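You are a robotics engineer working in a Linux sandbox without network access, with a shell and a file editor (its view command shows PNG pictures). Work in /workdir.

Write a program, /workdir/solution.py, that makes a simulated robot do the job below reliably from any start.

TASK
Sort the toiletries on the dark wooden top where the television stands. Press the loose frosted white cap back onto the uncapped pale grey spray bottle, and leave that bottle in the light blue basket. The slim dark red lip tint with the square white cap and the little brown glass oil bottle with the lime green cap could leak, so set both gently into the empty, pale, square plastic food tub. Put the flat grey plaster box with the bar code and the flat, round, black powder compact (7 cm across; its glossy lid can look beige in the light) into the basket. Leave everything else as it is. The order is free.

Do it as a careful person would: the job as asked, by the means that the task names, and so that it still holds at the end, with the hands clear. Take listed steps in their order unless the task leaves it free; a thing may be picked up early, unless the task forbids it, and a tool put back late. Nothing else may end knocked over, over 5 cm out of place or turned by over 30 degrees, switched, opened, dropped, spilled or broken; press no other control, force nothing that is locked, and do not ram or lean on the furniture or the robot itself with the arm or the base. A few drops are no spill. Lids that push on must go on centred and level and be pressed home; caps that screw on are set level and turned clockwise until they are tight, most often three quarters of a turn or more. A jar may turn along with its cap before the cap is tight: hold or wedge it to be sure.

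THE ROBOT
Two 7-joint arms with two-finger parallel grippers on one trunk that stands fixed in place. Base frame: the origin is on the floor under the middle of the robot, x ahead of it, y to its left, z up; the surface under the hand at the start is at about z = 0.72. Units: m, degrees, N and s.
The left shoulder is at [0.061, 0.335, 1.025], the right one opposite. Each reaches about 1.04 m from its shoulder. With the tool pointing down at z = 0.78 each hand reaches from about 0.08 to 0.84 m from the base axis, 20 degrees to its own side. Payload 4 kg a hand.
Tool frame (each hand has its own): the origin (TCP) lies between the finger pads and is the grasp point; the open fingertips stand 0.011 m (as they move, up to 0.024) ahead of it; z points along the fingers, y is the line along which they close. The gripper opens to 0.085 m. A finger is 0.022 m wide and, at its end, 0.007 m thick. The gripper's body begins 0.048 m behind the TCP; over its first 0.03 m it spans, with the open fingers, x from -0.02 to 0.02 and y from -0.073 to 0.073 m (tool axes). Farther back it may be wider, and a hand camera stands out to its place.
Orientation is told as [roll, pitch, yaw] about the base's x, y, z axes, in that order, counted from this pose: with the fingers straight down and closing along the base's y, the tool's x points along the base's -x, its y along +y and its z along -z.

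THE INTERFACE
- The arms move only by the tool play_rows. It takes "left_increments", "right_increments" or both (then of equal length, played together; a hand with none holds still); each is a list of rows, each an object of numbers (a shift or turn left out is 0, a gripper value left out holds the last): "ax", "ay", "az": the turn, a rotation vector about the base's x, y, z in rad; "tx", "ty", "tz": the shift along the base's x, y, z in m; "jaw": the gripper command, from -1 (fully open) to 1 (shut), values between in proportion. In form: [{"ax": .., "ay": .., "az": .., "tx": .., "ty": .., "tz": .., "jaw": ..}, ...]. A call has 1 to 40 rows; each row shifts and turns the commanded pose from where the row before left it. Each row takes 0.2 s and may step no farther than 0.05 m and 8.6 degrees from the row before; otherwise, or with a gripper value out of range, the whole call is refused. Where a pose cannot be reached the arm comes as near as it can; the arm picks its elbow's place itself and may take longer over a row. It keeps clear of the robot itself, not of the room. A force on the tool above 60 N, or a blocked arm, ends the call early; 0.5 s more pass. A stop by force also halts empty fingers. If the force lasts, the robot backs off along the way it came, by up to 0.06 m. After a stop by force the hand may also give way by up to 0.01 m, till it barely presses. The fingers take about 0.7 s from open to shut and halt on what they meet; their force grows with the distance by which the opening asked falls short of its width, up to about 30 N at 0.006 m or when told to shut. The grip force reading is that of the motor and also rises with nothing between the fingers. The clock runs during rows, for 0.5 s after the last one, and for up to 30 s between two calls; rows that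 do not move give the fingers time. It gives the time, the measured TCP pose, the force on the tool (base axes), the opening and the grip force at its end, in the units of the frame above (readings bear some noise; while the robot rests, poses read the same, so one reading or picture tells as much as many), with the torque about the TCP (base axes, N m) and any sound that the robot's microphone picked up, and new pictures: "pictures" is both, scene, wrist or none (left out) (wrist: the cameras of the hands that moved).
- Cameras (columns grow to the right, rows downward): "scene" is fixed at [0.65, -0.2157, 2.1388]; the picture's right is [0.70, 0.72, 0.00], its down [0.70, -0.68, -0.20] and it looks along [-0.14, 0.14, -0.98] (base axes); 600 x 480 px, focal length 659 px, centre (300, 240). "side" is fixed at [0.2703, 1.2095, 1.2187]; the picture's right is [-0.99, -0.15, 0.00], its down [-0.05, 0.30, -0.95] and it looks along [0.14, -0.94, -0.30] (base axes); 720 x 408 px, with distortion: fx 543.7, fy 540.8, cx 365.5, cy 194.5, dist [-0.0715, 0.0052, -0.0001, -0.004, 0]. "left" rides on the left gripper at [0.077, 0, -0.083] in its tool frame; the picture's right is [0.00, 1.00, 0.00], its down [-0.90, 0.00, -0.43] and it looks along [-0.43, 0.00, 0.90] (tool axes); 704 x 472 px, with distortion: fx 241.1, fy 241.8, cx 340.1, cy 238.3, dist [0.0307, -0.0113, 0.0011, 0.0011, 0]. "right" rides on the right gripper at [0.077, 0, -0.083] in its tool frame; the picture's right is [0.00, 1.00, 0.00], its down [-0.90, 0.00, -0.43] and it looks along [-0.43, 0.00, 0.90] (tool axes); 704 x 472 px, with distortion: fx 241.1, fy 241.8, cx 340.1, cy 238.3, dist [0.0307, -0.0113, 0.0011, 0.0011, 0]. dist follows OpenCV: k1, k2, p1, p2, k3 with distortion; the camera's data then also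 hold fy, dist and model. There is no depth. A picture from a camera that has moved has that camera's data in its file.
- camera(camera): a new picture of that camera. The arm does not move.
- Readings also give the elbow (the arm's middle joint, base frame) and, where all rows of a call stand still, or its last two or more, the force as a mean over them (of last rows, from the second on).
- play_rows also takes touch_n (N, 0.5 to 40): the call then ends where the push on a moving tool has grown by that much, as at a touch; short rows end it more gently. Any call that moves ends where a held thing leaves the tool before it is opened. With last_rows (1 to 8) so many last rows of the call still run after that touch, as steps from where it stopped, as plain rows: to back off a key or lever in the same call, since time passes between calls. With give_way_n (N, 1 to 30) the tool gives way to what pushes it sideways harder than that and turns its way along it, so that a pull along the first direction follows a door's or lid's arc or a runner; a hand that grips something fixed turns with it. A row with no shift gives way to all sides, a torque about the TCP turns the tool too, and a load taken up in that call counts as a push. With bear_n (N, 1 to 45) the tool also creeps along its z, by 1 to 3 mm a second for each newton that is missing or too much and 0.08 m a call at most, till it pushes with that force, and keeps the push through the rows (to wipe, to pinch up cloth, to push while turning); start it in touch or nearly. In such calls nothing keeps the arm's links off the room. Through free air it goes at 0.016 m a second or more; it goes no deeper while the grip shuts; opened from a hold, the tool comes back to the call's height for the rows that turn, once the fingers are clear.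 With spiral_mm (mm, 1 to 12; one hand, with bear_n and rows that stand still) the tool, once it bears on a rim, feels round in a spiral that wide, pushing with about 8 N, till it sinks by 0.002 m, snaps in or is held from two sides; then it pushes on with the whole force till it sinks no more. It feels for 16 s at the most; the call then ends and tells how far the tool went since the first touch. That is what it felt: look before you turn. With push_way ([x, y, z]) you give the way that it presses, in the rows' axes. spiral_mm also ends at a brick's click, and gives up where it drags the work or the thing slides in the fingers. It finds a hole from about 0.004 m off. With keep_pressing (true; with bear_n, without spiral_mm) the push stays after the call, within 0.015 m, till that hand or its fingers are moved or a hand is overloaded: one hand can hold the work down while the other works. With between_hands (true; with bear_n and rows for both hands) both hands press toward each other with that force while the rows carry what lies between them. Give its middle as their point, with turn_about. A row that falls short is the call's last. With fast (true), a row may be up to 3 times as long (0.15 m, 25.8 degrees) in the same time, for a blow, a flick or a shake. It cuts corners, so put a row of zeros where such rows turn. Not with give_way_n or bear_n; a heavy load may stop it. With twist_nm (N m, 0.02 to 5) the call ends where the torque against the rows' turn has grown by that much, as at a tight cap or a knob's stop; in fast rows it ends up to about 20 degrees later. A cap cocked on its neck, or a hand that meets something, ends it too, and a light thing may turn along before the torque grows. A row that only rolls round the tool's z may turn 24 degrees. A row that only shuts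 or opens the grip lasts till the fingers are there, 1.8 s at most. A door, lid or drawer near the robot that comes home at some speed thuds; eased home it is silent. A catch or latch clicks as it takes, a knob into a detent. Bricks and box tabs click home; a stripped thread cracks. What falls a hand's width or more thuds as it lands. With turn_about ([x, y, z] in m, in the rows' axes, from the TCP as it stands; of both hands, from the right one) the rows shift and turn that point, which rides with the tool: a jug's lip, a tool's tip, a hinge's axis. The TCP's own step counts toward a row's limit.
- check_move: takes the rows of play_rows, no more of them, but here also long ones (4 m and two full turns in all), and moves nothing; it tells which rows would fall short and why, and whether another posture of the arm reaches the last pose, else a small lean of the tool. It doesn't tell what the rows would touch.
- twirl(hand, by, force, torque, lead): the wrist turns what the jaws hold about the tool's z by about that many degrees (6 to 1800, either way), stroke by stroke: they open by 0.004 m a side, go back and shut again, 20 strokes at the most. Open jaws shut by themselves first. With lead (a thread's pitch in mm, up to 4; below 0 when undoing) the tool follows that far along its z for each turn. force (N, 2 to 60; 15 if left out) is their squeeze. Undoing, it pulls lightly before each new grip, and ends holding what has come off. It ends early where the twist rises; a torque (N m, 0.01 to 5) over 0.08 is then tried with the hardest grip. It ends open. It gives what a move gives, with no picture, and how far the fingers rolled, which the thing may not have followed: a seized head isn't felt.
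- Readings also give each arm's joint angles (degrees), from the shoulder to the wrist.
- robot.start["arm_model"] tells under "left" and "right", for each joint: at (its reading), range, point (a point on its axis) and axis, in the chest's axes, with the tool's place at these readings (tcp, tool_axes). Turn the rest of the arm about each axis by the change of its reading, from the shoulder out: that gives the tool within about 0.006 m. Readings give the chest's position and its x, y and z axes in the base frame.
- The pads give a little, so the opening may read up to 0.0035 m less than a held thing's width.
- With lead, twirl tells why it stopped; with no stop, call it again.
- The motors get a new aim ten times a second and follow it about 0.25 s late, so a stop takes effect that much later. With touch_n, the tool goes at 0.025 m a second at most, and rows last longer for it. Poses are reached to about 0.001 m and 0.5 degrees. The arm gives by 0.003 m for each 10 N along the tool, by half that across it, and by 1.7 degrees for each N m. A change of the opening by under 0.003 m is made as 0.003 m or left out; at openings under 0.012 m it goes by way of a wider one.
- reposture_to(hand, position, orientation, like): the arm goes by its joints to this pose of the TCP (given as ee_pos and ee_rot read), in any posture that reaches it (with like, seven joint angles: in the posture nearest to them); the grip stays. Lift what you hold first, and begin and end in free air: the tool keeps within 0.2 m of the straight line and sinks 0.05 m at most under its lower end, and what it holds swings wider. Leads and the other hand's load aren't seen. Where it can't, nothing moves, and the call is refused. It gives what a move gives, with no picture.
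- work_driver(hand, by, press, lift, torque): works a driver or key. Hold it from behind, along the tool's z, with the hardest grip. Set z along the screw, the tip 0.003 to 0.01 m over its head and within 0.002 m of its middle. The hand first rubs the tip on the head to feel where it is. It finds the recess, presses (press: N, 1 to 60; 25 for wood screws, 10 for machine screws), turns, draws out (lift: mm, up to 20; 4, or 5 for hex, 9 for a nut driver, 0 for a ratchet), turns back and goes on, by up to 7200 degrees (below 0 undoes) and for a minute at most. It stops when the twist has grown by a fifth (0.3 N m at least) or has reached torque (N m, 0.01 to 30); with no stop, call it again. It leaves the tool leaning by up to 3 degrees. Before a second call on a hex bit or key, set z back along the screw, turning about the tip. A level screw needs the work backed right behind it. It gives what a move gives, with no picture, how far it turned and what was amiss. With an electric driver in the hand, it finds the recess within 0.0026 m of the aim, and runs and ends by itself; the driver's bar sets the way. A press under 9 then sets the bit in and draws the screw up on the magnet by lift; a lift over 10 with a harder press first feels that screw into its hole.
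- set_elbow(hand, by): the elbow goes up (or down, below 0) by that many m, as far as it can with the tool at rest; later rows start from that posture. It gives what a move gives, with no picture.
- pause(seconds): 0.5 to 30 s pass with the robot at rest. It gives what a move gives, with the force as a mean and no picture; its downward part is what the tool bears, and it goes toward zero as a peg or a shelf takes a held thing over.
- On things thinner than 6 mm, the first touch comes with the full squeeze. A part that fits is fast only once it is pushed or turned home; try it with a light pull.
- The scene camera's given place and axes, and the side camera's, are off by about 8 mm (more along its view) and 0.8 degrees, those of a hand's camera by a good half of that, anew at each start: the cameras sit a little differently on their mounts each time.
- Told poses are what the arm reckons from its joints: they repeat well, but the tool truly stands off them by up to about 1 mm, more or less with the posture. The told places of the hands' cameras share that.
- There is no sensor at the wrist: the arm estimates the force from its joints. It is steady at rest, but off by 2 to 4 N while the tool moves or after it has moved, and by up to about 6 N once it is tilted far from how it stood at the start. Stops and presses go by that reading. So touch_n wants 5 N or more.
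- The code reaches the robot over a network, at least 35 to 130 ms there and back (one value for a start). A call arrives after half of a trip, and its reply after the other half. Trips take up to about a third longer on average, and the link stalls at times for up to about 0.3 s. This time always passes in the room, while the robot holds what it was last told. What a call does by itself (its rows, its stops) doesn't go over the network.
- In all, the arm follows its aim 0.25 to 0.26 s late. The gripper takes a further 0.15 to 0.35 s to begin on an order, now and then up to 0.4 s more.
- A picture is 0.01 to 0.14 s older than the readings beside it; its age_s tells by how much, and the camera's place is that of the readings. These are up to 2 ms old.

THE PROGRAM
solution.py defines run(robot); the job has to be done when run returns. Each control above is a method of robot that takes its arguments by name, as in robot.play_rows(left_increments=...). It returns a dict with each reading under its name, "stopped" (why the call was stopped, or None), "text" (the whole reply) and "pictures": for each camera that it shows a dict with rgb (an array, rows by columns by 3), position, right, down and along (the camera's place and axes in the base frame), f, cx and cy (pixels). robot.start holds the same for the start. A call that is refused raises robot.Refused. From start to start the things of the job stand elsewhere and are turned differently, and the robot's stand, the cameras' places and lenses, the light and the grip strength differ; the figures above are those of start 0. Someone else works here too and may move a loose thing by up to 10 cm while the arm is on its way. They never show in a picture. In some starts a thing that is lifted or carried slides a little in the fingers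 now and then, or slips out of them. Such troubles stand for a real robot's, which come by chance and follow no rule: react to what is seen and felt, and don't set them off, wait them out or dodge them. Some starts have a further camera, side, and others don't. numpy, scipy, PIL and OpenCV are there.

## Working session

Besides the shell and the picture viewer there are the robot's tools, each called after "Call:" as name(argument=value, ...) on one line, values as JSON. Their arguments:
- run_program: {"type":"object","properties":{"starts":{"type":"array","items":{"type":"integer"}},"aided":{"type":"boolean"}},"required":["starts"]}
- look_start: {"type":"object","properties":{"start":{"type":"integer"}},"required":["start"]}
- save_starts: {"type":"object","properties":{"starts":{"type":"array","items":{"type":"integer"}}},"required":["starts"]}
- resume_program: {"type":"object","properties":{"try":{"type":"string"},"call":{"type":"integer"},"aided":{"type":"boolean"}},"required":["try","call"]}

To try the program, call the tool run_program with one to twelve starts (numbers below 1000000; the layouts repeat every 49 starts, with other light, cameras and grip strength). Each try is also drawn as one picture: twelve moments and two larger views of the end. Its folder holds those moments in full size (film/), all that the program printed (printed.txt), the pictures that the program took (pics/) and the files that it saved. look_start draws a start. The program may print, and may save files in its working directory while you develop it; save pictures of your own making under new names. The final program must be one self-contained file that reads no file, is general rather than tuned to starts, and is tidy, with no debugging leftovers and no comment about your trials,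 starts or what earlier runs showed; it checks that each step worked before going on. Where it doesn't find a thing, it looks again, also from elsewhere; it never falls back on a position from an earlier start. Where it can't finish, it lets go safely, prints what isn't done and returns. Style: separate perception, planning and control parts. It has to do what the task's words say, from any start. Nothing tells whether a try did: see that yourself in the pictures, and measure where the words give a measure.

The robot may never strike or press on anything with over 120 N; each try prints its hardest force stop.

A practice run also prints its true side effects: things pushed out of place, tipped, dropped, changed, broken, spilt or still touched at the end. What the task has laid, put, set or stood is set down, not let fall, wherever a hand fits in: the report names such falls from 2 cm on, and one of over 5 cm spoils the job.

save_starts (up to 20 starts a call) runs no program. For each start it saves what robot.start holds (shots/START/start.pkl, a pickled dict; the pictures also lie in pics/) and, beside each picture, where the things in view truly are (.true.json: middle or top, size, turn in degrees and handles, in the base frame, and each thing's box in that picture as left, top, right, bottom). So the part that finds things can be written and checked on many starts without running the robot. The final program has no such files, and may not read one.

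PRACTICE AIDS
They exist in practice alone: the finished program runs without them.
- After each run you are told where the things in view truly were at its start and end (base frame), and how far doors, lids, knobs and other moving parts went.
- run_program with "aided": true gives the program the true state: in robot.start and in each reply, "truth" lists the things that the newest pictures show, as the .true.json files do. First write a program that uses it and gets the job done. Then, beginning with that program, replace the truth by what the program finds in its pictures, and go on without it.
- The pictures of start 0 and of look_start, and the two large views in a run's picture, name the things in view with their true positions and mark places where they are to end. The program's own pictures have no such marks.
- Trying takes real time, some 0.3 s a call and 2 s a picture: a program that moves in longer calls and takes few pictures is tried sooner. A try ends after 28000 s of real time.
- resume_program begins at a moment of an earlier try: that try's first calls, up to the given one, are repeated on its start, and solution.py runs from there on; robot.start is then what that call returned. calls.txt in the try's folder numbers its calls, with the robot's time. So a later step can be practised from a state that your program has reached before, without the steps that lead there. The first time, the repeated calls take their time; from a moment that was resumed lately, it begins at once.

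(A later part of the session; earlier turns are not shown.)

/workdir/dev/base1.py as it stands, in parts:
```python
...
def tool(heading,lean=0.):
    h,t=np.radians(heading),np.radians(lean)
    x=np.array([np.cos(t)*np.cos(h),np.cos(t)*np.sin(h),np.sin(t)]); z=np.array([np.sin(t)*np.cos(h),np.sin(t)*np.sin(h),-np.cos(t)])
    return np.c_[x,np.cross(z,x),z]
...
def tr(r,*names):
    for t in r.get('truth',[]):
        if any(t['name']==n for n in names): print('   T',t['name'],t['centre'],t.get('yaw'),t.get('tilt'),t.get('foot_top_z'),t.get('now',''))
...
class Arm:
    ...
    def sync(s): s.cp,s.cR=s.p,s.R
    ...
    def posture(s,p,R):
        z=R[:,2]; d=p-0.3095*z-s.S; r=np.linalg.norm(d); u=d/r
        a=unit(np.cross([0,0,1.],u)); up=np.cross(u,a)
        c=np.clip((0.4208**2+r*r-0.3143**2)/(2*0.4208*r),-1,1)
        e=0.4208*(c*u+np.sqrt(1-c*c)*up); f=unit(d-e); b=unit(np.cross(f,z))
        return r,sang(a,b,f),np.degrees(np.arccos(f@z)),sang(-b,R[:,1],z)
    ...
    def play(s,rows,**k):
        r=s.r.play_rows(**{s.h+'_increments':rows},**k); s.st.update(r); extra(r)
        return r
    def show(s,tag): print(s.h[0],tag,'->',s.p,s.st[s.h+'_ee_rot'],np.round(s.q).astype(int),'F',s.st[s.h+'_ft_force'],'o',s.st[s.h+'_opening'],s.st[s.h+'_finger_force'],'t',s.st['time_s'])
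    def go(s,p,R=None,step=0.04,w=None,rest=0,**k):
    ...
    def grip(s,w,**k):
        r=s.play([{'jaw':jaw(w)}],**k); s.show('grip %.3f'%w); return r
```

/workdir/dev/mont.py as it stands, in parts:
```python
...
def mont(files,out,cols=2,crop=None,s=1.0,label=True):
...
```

Call:
run_program(starts=[0], aided=true)

```text
start 0: the program ran to its end; ended at 43 s after 23 calls; force stops 0; side effects: none; picture: runs/007_start0/film.png
truly, at the start (base frame, m): face mist bottle middle [0.48, -0.199, 0.779], turned 30.0 degrees; lip tint middle [0.433, -0.029, 0.757], turned -65.0 degrees; food box middle [0.574, 0.371, 0.745], turned 168.0 degrees; hair oil bottle middle [0.56, 0.12, 0.755], turned -90.0 degrees; powder compact middle [0.475, 0.087, 0.725], turned -103.0 degrees; plastic basket middle [0.46, -0.117, 0.774], turned -103.0 degrees; plaster box middle [0.422, -0.412, 0.729], turned -40.0 degrees; face mist bottle button middle [0.48, -0.199, 0.848], slid to -0.0 (shut 0.0, open 0.005); television middle [0.676, -0.265, 0.925], turned -90.0 degrees; body scrub tube middle [0.438, -0.18, 0.782], turned -171.0 degrees; day cream tube middle [0.406, -0.153, 0.78], turned 161.0 degrees; baby shoe middle [0.482, -0.12, 0.774]; face wash tube middle [0.412, -0.12, 0.782], turned 140.0 degrees; face mist bottle cap middle [0.52, -0.29, 0.738], turned -90.0 degrees; baby shoe middle [0.491, -0.062, 0.774]; lip tint cap middle [0.433, -0.029, 0.803], turned -65.0 degrees
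truly, at the end (base frame, m): face mist bottle middle [0.482, -0.198, 0.779], turned 30.0 degrees; lip tint middle [0.433, -0.029, 0.757], turned -65.0 degrees; food box middle [0.574, 0.371, 0.745], turned 168.0 degrees; hair oil bottle middle [0.56, 0.12, 0.755], turned -90.0 degrees; powder compact middle [0.475, 0.087, 0.725], turned -103.0 degrees; plastic basket middle [0.46, -0.117, 0.774], turned -103.0 degrees; plaster box middle [0.422, -0.412, 0.729], turned -40.0 degrees; face mist bottle button middle [0.482, -0.198, 0.848], slid to -0.0 (shut 0.0, open 0.005); face mist bottle cap middle [0.482, -0.198, 0.843], turned -99.0 degrees; body scrub tube middle [0.438, -0.18, 0.782], turned -171.0 degrees; baby shoe middle [0.482, -0.12, 0.774]; day cream tube middle [0.406, -0.153, 0.78], turned 161.0 degrees; face wash tube middle [0.412, -0.12, 0.782], turned 140.0 degrees; television middle [0.676, -0.265, 0.925], turned -90.0 degrees; face mask box middle [0.481, -0.129, 0.74], turned -103.0 degrees; body scrub tube cap middle [0.438, -0.18, 0.732], turned -171.0 degrees
truly, parts that move: face mist bottle button slides from 0 (shut) to 5 (open) mm: -0 at the start, -0 to -0 on the way, -0 at the end; pill box lid turns from 0 (shut) to 105 (open) degrees: -0 at the start, -0 to -0 on the way, -0 at the end; floss box lid turns from 0 (shut) to 105 (open) degrees: -0 at the start, -0 to -0 on the way, -0 at the end
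[0.826, 0.862] 
r grip 0.000 -> [ 0.4791 -0.1985  0.8994] [-0.3, 0.2, 77.0] [  14   27   -5  101    3   52 -124] F [-1.2, -0.8, 1.4] o 0.0 22.3 t 28.1
   X ["stopped in row 9 (right hand): the force on the tool changed by as much as was asked; the commanded pose now lies on the row's line, as far along as the tool got"]
r go [ 0.48  -0.199  0.87 ] -> [ 0.48   -0.1983  0.8873] [-0.2, 0.2, 77.0] [  14   28   -5  102    3   50 -124] F [-0.6, -0.4, 2.0] o 0.0 20.6 t 30.5
   T face mist bottle [0.481, -0.199, 0.779] 30.0 0 [0.723, 0.835] 
   T face mist bottle cap [0.481, -0.198, 0.844] -99.0 0 [0.826, 0.863] 
r push -> [ 0.4802 -0.1982  0.8871] [-0.3, 0.1, 77.0] [  14   28   -5  102    4   50 -124] F [-0.8, -0.7, 5.1] o 0.0 20.0 t 31.9
r push -> [ 0.4804 -0.1988  0.8869] [0.1, 0.1, 77.0] [  14   28   -5  101    3   51 -123] F [-1.1, -0.6, 8.8] o 0.0 20.0 t 33.2
   T face mist bottle [0.481, -0.199, 0.779] 30.0 0 [0.723, 0.835] 
   T face mist bottle cap [0.481, -0.199, 0.844] -99.0 0 [0.826, 0.862] 
r push -> [ 0.4808 -0.1978  0.8865] [0.0, 0.2, 77.0] [  14   28   -5  101    3   51 -123] F [-1.4, -1.5, 12.5] o 0.0 19.8 t 34.6
r push -> [ 0.4811 -0.1981  0.8864] [-0.1, 0.1, 77.0] [  14   28   -5  101    3   51 -123] F [-2.1, -1.9, 16.3] o 0.0 19.9 t 36.0
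   T face mist bottle [0.481, -0.199, 0.779] 30.0 1 [0.723, 0.835] 
   T face mist bottle cap [0.482, -0.198, 0.844] -99.0 1 [0.826, 0.862] 
   X ['heard: snap']
r push -> [ 0.4811 -0.1983  0.8857] [-0.2, 0.1, 77.0] [  14   28   -5  101    3   50 -123] F [-2.0, -2.0, 18.2] o 0.0 19.8 t 37.4
r push -> [ 0.4815 -0.1982  0.8856] [-0.3, 0.1, 77.0] [  14   28   -5  101    3   50 -123] F [-2.3, -2.2, 21.8] o 0.0 20.4 t 38.8
   T face mist bottle [0.482, -0.198, 0.779] 30.0 1 [0.723, 0.835] 
   T face mist bottle cap [0.482, -0.198, 0.843] -99.0 1 [0.825, 0.862] 
r push -> [ 0.4819 -0.198   0.8855] [-0.3, 0.1, 77.0] [  14   28   -5  101    3   50 -123] F [-2.6, -2.3, 23.7] o 0.0 20.4 t 40.2
r push -> [ 0.483  -0.1978  0.8854] [-0.5, 0.0, 77.0] [  14   28   -5  101    3   50 -123] F [-2.3, -2.7, 26.8] o 0.0 20.1 t 41.6
   T face mist bottle [0.483, -0.198, 0.779] 30.0 1 [0.723, 0.835] 
   T face mist bottle cap [0.484, -0.198, 0.843] -99.0 1 [0.825, 0.862] 
r up -> [ 0.4796 -0.1989  0.9316] [0.2, 0.2, 77.0] [  14   25   -5   97    2   58 -122] F [1.4, -1.6, 0.7] o 0.0 23.1 t 42.8
   T face mist bottle [0.482, -0.198, 0.779] 30.0 0 [0.723, 0.835] 
   T face mist bottle cap [0.482, -0.198, 0.843] -99.0 0 [0.825, 0.861]
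```

```bash
cd /workdir; cat $(ls -d runs/* | tail -1)/printed.txt | sed -n 5,24p | cut -c1-170
```

```text
r go [ 0.52 -0.29  0.76] -> [ 0.52   -0.29    0.7596] [0.3, -0.2, 77.1] [   2   44   -4  103    4   34 -111] F [-1.9, 0.3, 1.2] o 0.0605 0.1 t 15.7
r grip 0.036 -> [ 0.5197 -0.2901  0.7598] [0.2, -0.2, 77.0] [   2   43   -3  103    4   34 -111] F [-1.9, 0.3, 1.2] o 0.0377 6.2 t 16.9
r go [ 0.52  -0.29   0.915] -> [ 0.5196 -0.2899  0.9156] [0.2, -0.2, 77.0] [   2   28   -5   95    2   57 -110] F [-0.5, -0.4, -1.1] o 0.0377 5.4 t 19.1
r go [ 0.48  -0.199  0.905] -> [ 0.4797 -0.1989  0.9056] [0.1, -0.1, 77.0] [  14   27   -5  100    2   54 -122] F [-0.4, -1.2, 1.2] o 0.0377 5.4 t 20.7
r go [ 0.48  -0.199  0.905] -> [ 0.4803 -0.1984  0.9046] [0.2, -0.1, 77.0] [  14   27   -5  100    2   54 -122] F [0.2, -1.1, 1.1] o 0.0377 5.9 t 21.7
   T face mist bottle [0.48, -0.199, 0.779] 30.0 0 [0.723, 0.835] 
   T face mist bottle cap [0.48, -0.198, 0.883] -91.0 0 [0.864, 0.901] 
   X ["stopped in row 10 (right hand): the force on the tool changed by as much as was asked; the commanded pose now lies on the row's line, as far along as the tool got"
r go [ 0.48  -0.199  0.85 ] -> [ 0.4814 -0.1992  0.8753] [0.1, -0.2, 77.0] [  13   29   -6  102    4   49 -123] F [-0.3, -1.1, 3.6] o 0.0389 9.2 t 24.3
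   T face mist bottle [0.48, -0.199, 0.779] 30.0 0 [0.723, 0.835] 
   T face mist bottle cap [0.481, -0.199, 0.854] -91.0 3 [0.835, 0.873] 
r grip 0.050 -> [ 0.4802 -0.1994  0.8741] [0.1, -0.1, 77.0] [  13   29   -6  102    4   48 -123] F [0.1, -0.7, 1.3] o 0.0504 0.1 t 25.5
r go [ 0.48  -0.199  0.9  ] -> [ 0.479  -0.1985  0.8996] [-0.3, 0.1, 77.0] [  14   27   -5  101    3   52 -124] F [-1.3, -0.8, 1.4] o 0.0504 0.0 t 26.5
   T face mist bottle [0.48, -0.199, 0.779] 30.0 0 [0.723, 0.835] 
   T face mist bottle cap [0.48, -0.199, 0.844] -99.0 0 [0.826, 0.862] 
r grip 0.000 -> [ 0.4791 -0.1985  0.8994] [-0.3, 0.2, 77.0] [  14   27   -5  101    3   52 -124] F [-1.2, -0.8, 1.4] o 0.0 22.3 t 28.1
   X ["stopped in row 9 (right hand): the force on the tool changed by as much as was asked; the commanded pose now lies on the row's line, as far along as the tool got"]
r go [ 0.48  -0.199  0.87 ] -> [ 0.48   -0.1983  0.8873] [-0.2, 0.2, 77.0] [  14   28   -5  102    3   50 -124] F [-0.6, -0.4, 2.0] o 0.0 20.6 t 30.5
   T face mist bottle [0.481, -0.199, 0.779] 30.0 0 [0.723, 0.835] 
   T face mist bottle cap [0.481, -0.198, 0.844] -99.0 0 [0.826, 0.863] 
```

```bash
cd /workdir; cat > dev/cam.py <<'E'
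import json,cv2,numpy as np
def load(png):
    d=json.load(open(png[:-4]+'.json')); d['rgb']=cv2.imread(png)[:,:,::-1].copy(); return d
def project(d,P):
    P=np.asarray(P,float); Q=(P-d['position'])@np.array([d['right'],d['down'],d['along']]).T
    x,y=Q[...,0]/Q[...,2],Q[...,1]/Q[...,2]
    k1,k2,p1,p2,k3=d.get('dist',[0]*5); r=x*x+y*y; s=1+r*(k1+r*(k2+r*k3))
    return np.stack([d['f']*(x*s+2*p1*x*y+p2*(r+2*x*x))+d['cx'],d.get('fy',d['f'])*(y*s+p1*(r+2*y*y)+2*p2*x*y)+d['cy']],-1)
def plane(d,o,u,v,n,res):
    a=(np.arange(n)-n/2)*res
    P=np.array(o)+a[None,:,None]*np.array(u)+a[:,None,None]*np.array(v)
    m=project(d,P).astype(np.float32)
    return cv2.remap(d['rgb'][:,:,::-1].copy(),m[...,0],m[...,1],cv2.INTER_CUBIC)
E
python3 -c "
from dev.mont import *; from dev.cam import *
ims=[]
for f in ['004_start0/pics/011_right','004_start0/pics/022_left','004_start0/pics/007_right','007_start0/pics/010_right','007_start0/pics/011_right','007_start0/pics/014_right']:
    try: d=load('runs/'+f+'.png')
    except Exception as e: print(e); continue
    o=np.array([0.48,-0.199,0.835]); v=o-d['position']; print(f,np.degrees(np.arctan2(-v[2],np.hypot(*v[:2]))),np.linalg.norm(v)); v[2]=0; v/=np.linalg.norm(v)
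    im=plane(d,o,[v[1],-v[0],0],[0,0,-1],500,0.0002)
    for k in range(0,500,50): cv2.line(im,(0,k),(12,k),(0,255,255)); cv2.line(im,(k,490),(k,499),(0,255,255))
    ims.append(im)
mont(ims,'pics/m1.png',3)"; ls runs/007_start0/pics/*right.png | tr '\n' ' '
```

```text
004_start0/pics/011_right 23.19950764037262 0.19774885587532487
004_start0/pics/022_left 17.028391830622947 0.3274763808276866
004_start0/pics/007_right 40.56651830853656 0.2149676487288262
[Errno 2] No such file or directory: 'runs/007_start0/pics/010_right.json'
007_start0/pics/011_right 63.23992651157143 0.1706798464962985
[Errno 2] No such file or directory: 'runs/007_start0/pics/014_right.json'
runs/007_start0/pics/000_right.png runs/007_start0/pics/011_right.png runs/007_start0/pics/012_right.png runs/007_start0/pics/015_right.png runs/007_start0/pics/017_right.png runs/007_start0/pics/020_right.png runs/007_start0/pics/022_right.png runs/007_start0/pics/025_right.png runs/007_start0/pics/027_right.png runs/007_start0/pics/029_right.png 
```

View /workdir/pics/m1.png

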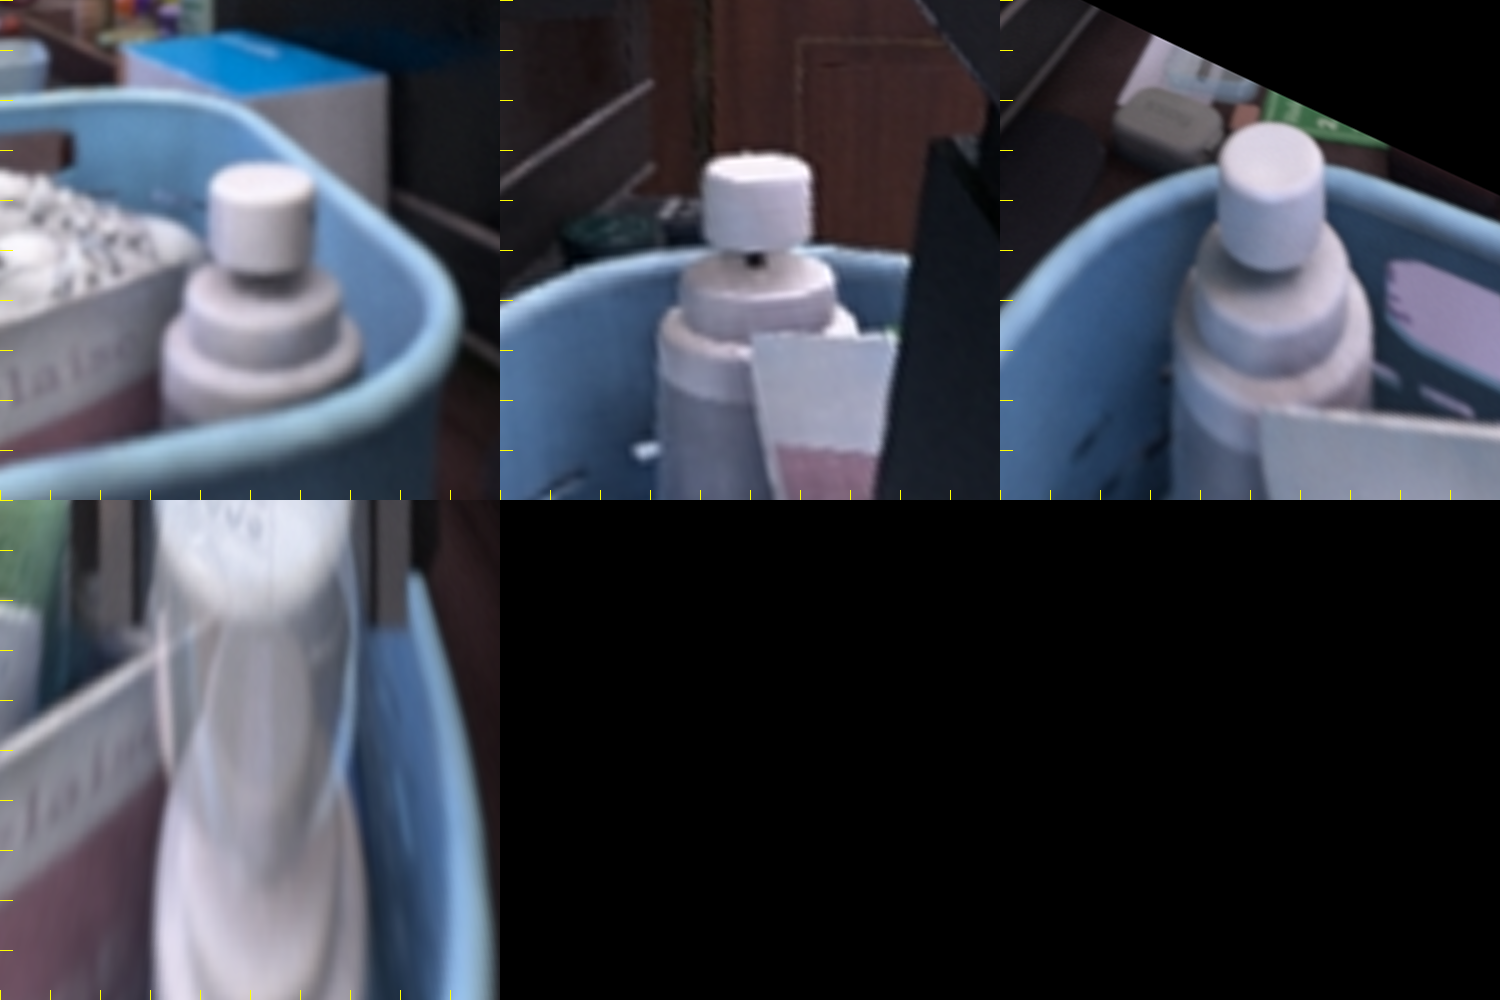

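```bash
cd /workdir; cat dev/base1.py > solution.py; cat >> solution.py <<'E'
def T(r,n):
    for t in r['truth']:
        if t['name']==n: return t
def run(robot):
    st=dict(robot.start); A=Arm(robot,'right',st); L=Arm(robot,'left',st)
    A.show=lambda t:None
    global extra
    extra=lambda r:None
    L.go([0.35,0.3,1.1],tool(-60))
    R=tool(-103)
    A.go([0.45,-0.30,1.0],R,w=0.06)
    A.go([0.52,-0.29,0.86],R,rest=2); A.sync(); A.go([0.52,-0.29,0.86],R)
    A.go([0.52,-0.29,0.760],R,step=0.02)
    A.grip(0.036)
    A.go([0.52,-0.29,0.915],R,step=0.02)
    for dx,dy in [(0,0),(1,0),(-2,0),(0,2),(0,-2),(3,0),(0,3),(0,-4),(4,0)]:
        r=A.go([0.48,-0.199,0.905],R,rest=1,pictures='wrist')
        c=np.array(T(r,'face mist bottle cap')['centre']); b=np.array(T(r,'face mist bottle button')['centre'])
        p=A.cp+np.r_[b[:2]-c[:2],0]+(R[:,0]*dx+R[:,1]*dy)*0.001
        A.go(p,R)
        r=A.go([p[0],p[1],0.855],R,step=0.003,touch_n=5,pictures='wrist'); f=lambda r:(T(r,'face mist bottle cap')['centre'],T(r,'face mist bottle cap')['tilt'],T(r,'face mist bottle button')['centre'][:2])
        s='%d %d stop z %.4f o %.4f %s'%(dx,dy,A.p[2],r['right_opening'],f(r))
        A.grip(0.044); r=A.play([{}]*3,pictures='wrist'); print(s,'open',f(r))
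        c=np.array(T(r,'face mist bottle cap')['centre'])
        A.go(A.cp+[0,0,0.03],R,w=0.055); A.sync()
        A.go([c[0],c[1],0.9],R); A.go(c+[0,0,0.022],R,step=0.01); A.grip(0.036); A.go([c[0],c[1],0.905],R,step=0.01)
E
```

```text
(no output)
```

Call:
run_program(starts=[0], aided=true)

```text
start 0: the program crashed; ended at 26 s after 12 calls; force stops 0; side effects: none; picture: runs/008_start0/film.png
truly, at the start (base frame, m): face mist bottle middle [0.48, -0.199, 0.779], turned 30.0 degrees; lip tint middle [0.433, -0.029, 0.757], turned -65.0 degrees; food box middle [0.574, 0.371, 0.745], turned 168.0 degrees; hair oil bottle middle [0.56, 0.12, 0.755], turned -90.0 degrees; powder compact middle [0.475, 0.087, 0.725], turned -103.0 degrees; plastic basket middle [0.46, -0.117, 0.774], turned -103.0 degrees; plaster box middle [0.422, -0.412, 0.729], turned -40.0 degrees; face mist bottle button middle [0.48, -0.199, 0.848], slid to -0.0 (shut 0.0, open 0.005); television middle [0.676, -0.265, 0.925], turned -90.0 degrees; body scrub tube middle [0.438, -0.18, 0.782], turned -171.0 degrees; day cream tube middle [0.406, -0.153, 0.78], turned 161.0 degrees; baby shoe middle [0.482, -0.12, 0.774]; face wash tube middle [0.412, -0.12, 0.782], turned 140.0 degrees; face mist bottle cap middle [0.52, -0.29, 0.738], turned -90.0 degrees; baby shoe middle [0.491, -0.062, 0.774]; lip tint cap middle [0.433, -0.029, 0.803], turned -65.0 degrees
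truly, at the end (base frame, m): face mist bottle middle [0.471, -0.183, 0.779], turned 33.0 degrees; food box middle [0.574, 0.371, 0.745], turned 168.0 degrees; hair oil bottle middle [0.56, 0.12, 0.755], turned -90.0 degrees; powder compact middle [0.475, 0.087, 0.725], turned -103.0 degrees; plastic basket middle [0.453, -0.098, 0.774], turned -104.0 degrees; plaster box middle [0.422, -0.412, 0.729], turned -40.0 degrees; face mist bottle button middle [0.471, -0.183, 0.848], slid to -0.0 (shut 0.0, open 0.005); body scrub tube middle [0.43, -0.157, 0.782], turned -152.0 degrees; baby shoe middle [0.475, -0.102, 0.774]; day cream tube middle [0.398, -0.133, 0.78], turned 160.0 degrees; face wash tube middle [0.406, -0.102, 0.782], turned 139.0 degrees; face mask box middle [0.474, -0.11, 0.74], turned -105.0 degrees; body scrub tube cap middle [0.43, -0.157, 0.732], turned -152.0 degrees; baby shoe middle [0.485, -0.045, 0.774]; face wash tube cap middle [0.406, -0.102, 0.732], turned 139.0 degrees; lip tint cap middle [0.428, -0.011, 0.803], turned -66.0 degrees
truly, parts that move: face mist bottle button slides from 0 (shut) to 5 (open) mm: -0 at the start, -0 to -0 on the way, -0 at the end; pill box lid turns from 0 (shut) to 105 (open) degrees: -0 at the start, -0 to -0 on the way, -0 at the end; floss box lid turns from 0 (shut) to 105 (open) degrees: -0 at the start, -0 to -0 on the way, -0 at the end
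l go [0.35 0.3  1.1 ] -> [0.3492 0.301  1.1002] [0.0, -0.2, 120.0] [-1 -3 -6 99  0 84 55] F [1.6, 0.0, 1.0] o 0.0852 0.0 t 3.6
Traceback (most recent call last):
  File "solution.py", line 86, in run
    A.grip(0.044); r=A.play([{}]*3,pictures='wrist'); print(s,'open',f(r))
                                                                     ~^^^
  File "solution.py", line 84, in <lambda>
    r=A.go([p[0],p[1],0.855],R,step=0.003,touch_n=5,pictures='wrist'); f=lambda r:(T(r,'face mist bottle cap')['centre'],T(r,'face mist bottle cap')['tilt'],T(r,'face mist bottle button')['centre'][:2])
                                                                                   ~~~~~~~~~~~~~~~~~~~~~~~~~~~^^^^^^^^^^
TypeError: 'NoneType' object is not subscriptable
```

```bash
cd /workdir; cat runs/008_start0/calls.txt | tr '\n' ';'; python3 -c "
from dev.mont import *
import glob,json
fs=sorted(glob.glob('runs/008_start0/pics/*right.png'))[1:]
for f in fs: print(f,json.load(open(f[:-4]+'.json'))['position'])
mont(fs,'pics/m1.png',3,(190,100,490,400),1.5)"
```

```text
1 3.6 s play_rows;2 11.5 s play_rows;3 13.3 s play_rows;4 14.1 s play_rows;5 15.7 s play_rows;6 17.7 s play_rows;7 18.5 s play_rows;8 20.3 s play_rows;9 21.2 s play_rows;10 23.4 s play_rows;11 24.6 s play_rows;12 25.8 s play_rows;runs/008_start0/pics/010_right.png [0.4623, -0.2737, 0.9887]
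runs/008_start0/pics/012_right.png [0.4582, -0.2481, 0.9733]
runs/008_start0/pics/015_right.png [0.4582, -0.2481, 0.9732]
```

View /workdir/pics/m1.png

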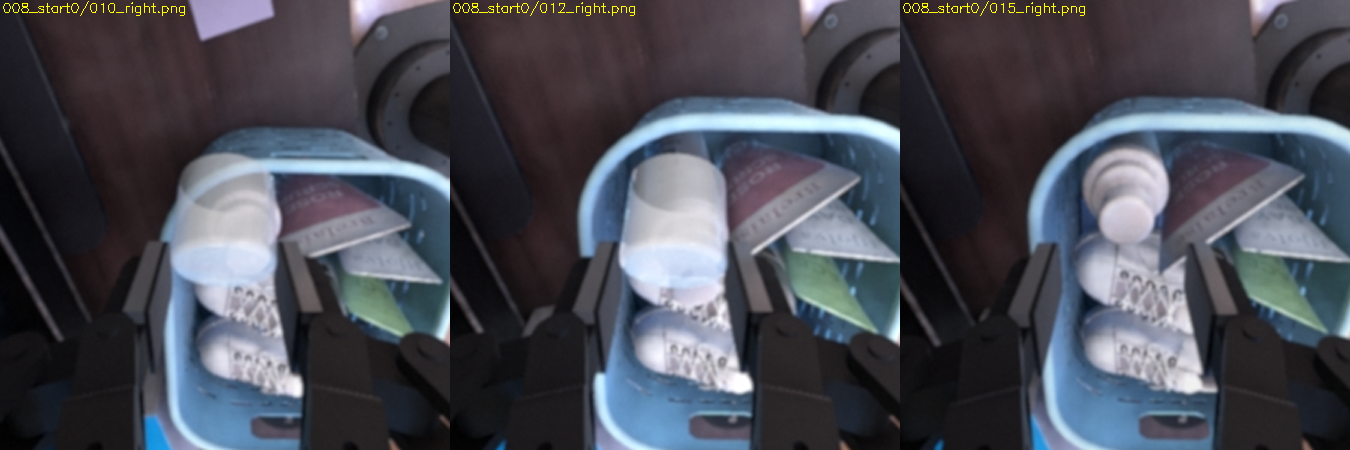

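```bash
cd /workdir; cat dev/base1.py > solution.py; cat >> solution.py <<'E'
def run(robot):
    st=dict(robot.start); A=Arm(robot,'right',st); A.show('start'); extra(st)
    r=A.go([0.52,-0.29,0.915],tool(-103),step=0.02,pictures='wrist'); tr(r,'face mist bottle cap')
E
```

```text
(no output)
```

Call:
resume_program(try="008_start0", call=6, aided=true)

```text
start 0: the program ran to its end; ended at 19 s after 1 calls; force stops 0; side effects: face mist/cap is still touched; picture: runs/009_start0/film.png
truly, at the start (base frame, m): face mist bottle middle [0.48, -0.199, 0.779], turned 30.0 degrees; lip tint middle [0.433, -0.029, 0.757], turned -65.0 degrees; food box middle [0.574, 0.371, 0.745], turned 168.0 degrees; hair oil bottle middle [0.56, 0.12, 0.755], turned -90.0 degrees; powder compact middle [0.475, 0.087, 0.725], turned -103.0 degrees; plastic basket middle [0.46, -0.117, 0.774], turned -103.0 degrees; plaster box middle [0.422, -0.412, 0.729], turned -40.0 degrees; face mist bottle button middle [0.48, -0.199, 0.848], slid to -0.0 (shut 0.0, open 0.005); television middle [0.676, -0.265, 0.925], turned -90.0 degrees; body scrub tube middle [0.438, -0.18, 0.782], turned -171.0 degrees; day cream tube middle [0.406, -0.153, 0.78], turned 161.0 degrees; baby shoe middle [0.482, -0.12, 0.774]; face wash tube middle [0.412, -0.12, 0.782], turned 140.0 degrees; face mist bottle cap middle [0.52, -0.29, 0.738], turned -90.0 degrees; baby shoe middle [0.491, -0.062, 0.774]; lip tint cap middle [0.433, -0.029, 0.803], turned -65.0 degrees
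truly, at the end (base frame, m): face mist bottle middle [0.48, -0.199, 0.779], turned 30.0 degrees; lip tint middle [0.433, -0.029, 0.757], turned -65.0 degrees; food box middle [0.574, 0.371, 0.745], turned 168.0 degrees; hair oil bottle middle [0.56, 0.12, 0.755], turned -90.0 degrees; powder compact middle [0.475, 0.087, 0.725], turned -103.0 degrees; plastic basket middle [0.46, -0.117, 0.774], turned -103.0 degrees; plaster box middle [0.422, -0.412, 0.729], turned -40.0 degrees; face mist bottle cap middle [0.519, -0.29, 0.738], turned -91.0 degrees; paper slip middle [0.456, -0.316, 0.72], its own corners [[0.428, -0.274, 0.72], [0.434, -0.362, 0.72], [0.484, -0.358, 0.72], [0.478, -0.27, 0.72]], 100% lying open; floss box lid middle [0.567, -0.366, 0.733], turned to -0.0 degrees (shut 0.0, open 105.0); floss box middle [0.567, -0.366, 0.725], turned -103.0 degrees; eraser middle [0.538, -0.385, 0.724], turned -85.0 degrees; pill box lid middle [0.451, -0.376, 0.732], turned to -0.0 degrees (shut 0.0, open 105.0); pill box middle [0.451, -0.376, 0.724], turned -112.0 degrees; face mist bottle button middle [0.48, -0.199, 0.848], slid to -0.0 (shut 0.0, open 0.005); body scrub tube middle [0.438, -0.18, 0.782], turned -171.0 degrees
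truly, parts that move: face mist bottle button slides from 0 (shut) to 5 (open) mm: -0 at the start, -0 to -0 on the way, -0 at the end; pill box lid turns from 0 (shut) to 105 (open) degrees: -0 at the start, -0 to -0 on the way, -0 at the end; floss box lid turns from 0 (shut) to 105 (open) degrees: -0 at the start, -0 to -0 on the way, -0 at the end
r start -> [ 0.5199 -0.2902  0.7605] [0.1, 0.0, 77.0] [   3   43   -2  103    3   34 -110] F [-1.7, -0.1, 1.5] o 0.0355 0.0 t 17.7
   X ['stopped in row 1 (right hand): the held thing left the tool; the commanded pose is now the measured one']
r go [ 0.52  -0.29   0.915] -> [ 0.5202 -0.2897  0.7753] [-0.1, -0.1, 77.0] [   2   42   -4  103    4   36 -111] F [-1.8, -0.7, 1.8] o 0.0389 0.1 t 18.5
   T face mist bottle cap [0.519, -0.29, 0.738] -91.0 0 [0.72, 0.756]
```

```bash
cd /workdir; cat dev/base1.py > solution.py; cat >> solution.py <<'E'
def T(r,n):
    for t in r['truth']:
        if t['name']==n: return t
    return dict(centre=[0,0,0],tilt=-1)
def run(robot):
    st=dict(robot.start); A=Arm(robot,'right',st); L=Arm(robot,'left',st)
    A.show=L.show=lambda t:None
    global extra
    extra=lambda r:None
    def go(*a,**k):
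        r=A.go(*a,**k)
        if r['stopped']: print(r['stopped']); raise SystemExit
        return r
    L.go([0.35,0.3,1.1],tool(-60))
    R=tool(-103)
    A.go([0.45,-0.30,1.0],R,w=0.06)
    A.go([0.52,-0.29,0.86],R,rest=2); A.sync(); A.go([0.52,-0.29,0.86],R)
    A.go([0.52,-0.29,0.760],R,step=0.02)
    A.grip(0.033)
    go([0.52,-0.29,0.915],R,step=0.02)
    for dx,dy in [(0,0),(1,0),(-2,0),(0,2),(0,-2),(3,0),(0,3),(0,-4),(4,0)]:
        r=go([0.48,-0.199,0.905],R,rest=1,pictures='wrist'); g=(r['right_opening'],r['right_finger_force'])
        c=np.array(T(r,'face mist bottle cap')['centre']); b=np.array(T(r,'face mist bottle button')['centre'])
        p=A.cp+np.r_[b[:2]-c[:2],0]+(R[:,0]*dx+R[:,1]*dy)*0.001
        go(p,R)
        r=A.go([p[0],p[1],0.855],R,step=0.003,touch_n=5,pictures='wrist'); f=lambda r:(T(r,'face mist bottle cap')['centre'],T(r,'face mist bottle cap')['tilt'],T(r,'face mist bottle button')['centre'][:2])
        s='%d %d %s z %.4f o %.4f %s'%(dx,dy,g,A.p[2],r['right_opening'],f(r))
        A.grip(0.044); r=A.play([{}]*3,pictures='wrist'); print(s,'open',f(r))
        c=np.array(T(r,'face mist bottle cap')['centre'])
        go(A.cp+[0,0,0.03],R,w=0.055); A.sync()
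        go([c[0],c[1],0.9],R); go(c+[0,0,0.022],R,step=0.01); A.grip(0.033); go([c[0],c[1],0.905],R,step=0.01)
E
```

```text
(no output)
```

Call:
run_program(starts=[0], aided=true)

```text
start 0: the program ran to its end; ended at 144 s after 97 calls; force stops 0; side effects: face mist/cap is still touched; picture: runs/010_start0/film.png
truly, at the start (base frame, m): face mist bottle middle [0.48, -0.199, 0.779], turned 30.0 degrees; lip tint middle [0.433, -0.029, 0.757], turned -65.0 degrees; food box middle [0.574, 0.371, 0.745], turned 168.0 degrees; hair oil bottle middle [0.56, 0.12, 0.755], turned -90.0 degrees; powder compact middle [0.475, 0.087, 0.725], turned -103.0 degrees; plastic basket middle [0.46, -0.117, 0.774], turned -103.0 degrees; plaster box middle [0.422, -0.412, 0.729], turned -40.0 degrees; face mist bottle button middle [0.48, -0.199, 0.848], slid to -0.0 (shut 0.0, open 0.005); television middle [0.676, -0.265, 0.925], turned -90.0 degrees; body scrub tube middle [0.438, -0.18, 0.782], turned -171.0 degrees; day cream tube middle [0.406, -0.153, 0.78], turned 161.0 degrees; baby shoe middle [0.482, -0.12, 0.774]; face wash tube middle [0.412, -0.12, 0.782], turned 140.0 degrees; face mist bottle cap middle [0.52, -0.29, 0.738], turned -90.0 degrees; baby shoe middle [0.491, -0.062, 0.774]; lip tint cap middle [0.433, -0.029, 0.803], turned -65.0 degrees
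truly, at the end (base frame, m): face mist bottle middle [0.479, -0.199, 0.779], turned 29.0 degrees; lip tint middle [0.433, -0.029, 0.757], turned -65.0 degrees; food box middle [0.574, 0.371, 0.745], turned 168.0 degrees; hair oil bottle middle [0.56, 0.12, 0.755], turned -90.0 degrees; powder compact middle [0.475, 0.087, 0.725], turned -103.0 degrees; plastic basket middle [0.46, -0.117, 0.774], turned -103.0 degrees; plaster box middle [0.422, -0.412, 0.729], turned -40.0 degrees; face mist bottle cap middle [0.479, -0.199, 0.884], turned -95.0 degrees; face mist bottle button middle [0.479, -0.199, 0.848], slid to -0.0 (shut 0.0, open 0.005); body scrub tube middle [0.438, -0.18, 0.782], turned -171.0 degrees; baby shoe middle [0.482, -0.12, 0.774]; day cream tube middle [0.406, -0.153, 0.78], turned 161.0 degrees; face wash tube middle [0.412, -0.12, 0.782], turned 140.0 degrees; face mask box middle [0.481, -0.129, 0.74], turned -103.0 degrees; body scrub tube cap middle [0.438, -0.18, 0.732], turned -171.0 degrees; baby shoe middle [0.491, -0.062, 0.774]
truly, parts that move: face mist bottle button slides from 0 (shut) to 5 (open) mm: -0 at the start, -0 to -0 on the way, -0 at the end; pill box lid turns from 0 (shut) to 105 (open) degrees: -0 at the start, -0 to -0 on the way, -0 at the end; floss box lid turns from 0 (shut) to 105 (open) degrees: -0 at the start, -0 to -0 on the way, -0 at the end
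0 0 (0.0365, 12.7) z 0.8664 o 0.0389 ([0.481, -0.199, 0.844], 0, [0.481, -0.199]) open ([0.481, -0.199, 0.844], 0, [0.48, -0.199])
1 0 (0.0389, 23.3) z 0.8742 o 0.0389 ([0.479, -0.2, 0.853], 0, [0.481, -0.199]) open ([0.481, -0.199, 0.844], 0, [0.48, -0.199])
-2 0 (0.0384, 17.2) z 0.8744 o 0.0384 ([0.48, -0.198, 0.853], 0, [0.481, -0.199]) open ([0.479, -0.195, 0.847], 14, [0.48, -0.199])
0 2 (0.0384, 18.1) z 0.8775 o 0.0384 ([0.478, -0.199, 0.856], 10, [0.48, -0.199]) open ([0.48, -0.199, 0.844], 0, [0.48, -0.199])
0 -2 (0.0384, 18.1) z 0.8749 o 0.0384 ([0.482, -0.199, 0.853], 0, [0.48, -0.199]) open ([0.484, -0.199, 0.852], 5, [0.48, -0.199])
3 0 (0.0384, 23.5) z 0.8824 o 0.0384 ([0.48, -0.202, 0.853], 1, [0.48, -0.199]) open ([0.478, -0.202, 0.847], 14, [0.48, -0.199])
0 3 (0.0384, 22.9) z 0.8774 o 0.0384 ([0.477, -0.199, 0.857], 13, [0.48, -0.199]) open ([0.479, -0.199, 0.844], 0, [0.48, -0.199])
0 -4 (0.0391, 23.1) z 0.8744 o 0.0389 ([0.484, -0.2, 0.853], 1, [0.48, -0.199]) open ([0.485, -0.201, 0.852], 5, [0.48, -0.199])
4 0 (0.0389, 22.7) z 0.8825 o 0.0389 ([0.478, -0.203, 0.853], 2, [0.479, -0.199]) open ([0.479, -0.199, 0.844], 0, [0.479, -0.199])
```

```bash
cd /workdir; cat dev/base1.py > solution.py; cat >> solution.py <<'E'
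def T(r,n):
    for t in r['truth']:
        if t['name']==n: return t
def run(robot):
    st=dict(robot.start); arms={h:Arm(robot,h,st) for h in('left','right')}
    for A in arms.values(): A.show=lambda t:None
    b=T(st,'plastic basket'); a=np.radians(b['yaw']+103); n=np.array([np.cos(a),np.sin(a),0]); e=np.array([-n[1],n[0],0])
    W=lambda x,y,z:np.r_[b['centre'][:2],z]+n*(x-0.46)+e*(y+0.117)
    def view(A,c,dh,lean):
        az=np.degrees(np.arctan2(*(c-A.S)[1::-1]))
        for k in range(12):
            R=tool(az+dh*(1-k/12),lean+3*k); p=c-R@[0.077,0,-0.083]
            r,j5,j6,j7=A.posture(p,R)
            if r<0.715 and j6>12: return p,R
    jobs={'left':[],'right':[]}
    for i,y in enumerate(np.arange(-0.5,0.5,0.08)):
        c=W(0.40+0.08*(i%2),y,1.03)
        h=min(arms,key=lambda h:abs(np.linalg.norm((c-arms[h].S)[:2])-0.45))
        jobs[h].append(view(arms[h],c,[-35,0,35][i%3],[15,33][i//2%2]))
    for k,(x,y,z) in enumerate([(0.52,-0.29,0.94),(0.43,-0.41,0.93),(0.47,-0.2,1.0),(0.49,-0.1,0.99),(0.44,-0.03,0.98),(0.53,0.13,0.96)]+[(*(np.array([n,e])@(np.array(T(st,m)['centre'])-W(0,0,0))),0.95) for m in('food box','powder compact') if T(st,m)]):
        for dx,dy,dh in((-0.03,-0.02,20),(0,0.025,-20)):
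            c=W(x+dx,y+dy,z+0.02*(k in(2,3,4)))
            h=min(arms,key=lambda h:abs(np.linalg.norm((c-arms[h].S)[:2])-0.45))
            jobs[h].append(view(arms[h],c,dh,22))
    for h in('right','left'):
        A=arms[h]; J=[j for j in jobs[h] if j]; print(h,len(jobs[h]),len(J))
        sg=1 if h=='left' else -1
        home=A.p.copy(); home[2]=1.08
        A.go(home,tool(np.degrees(np.arctan2(*(home-A.S)[1::-1])),10)); A.sync()
        for p,R in J:
            if np.linalg.norm(p-A.cp)>0.12 and min(p[2],A.cp[2])<0.9: A.go([*A.cp[:2],0.92]); A.go([*p[:2],0.92],R)
            r=A.go(p,R,rest=1,pictures='wrist')
            print(np.round(A.q).astype(int).tolist(),np.round(A.posture(p,R)[1:]).astype(int).tolist(),np.round((A.p-p)*1000,1).tolist(),r['stopped'] or '')
        A.go([*A.cp[:2],0.95]); A.go([0.33,sg*0.33-(0.0 if abs(a)<0.1 else 0.08*sg),1.1],tool(0,0))
    robot.camera(camera='scene')
E
```

```text
(no output)
```

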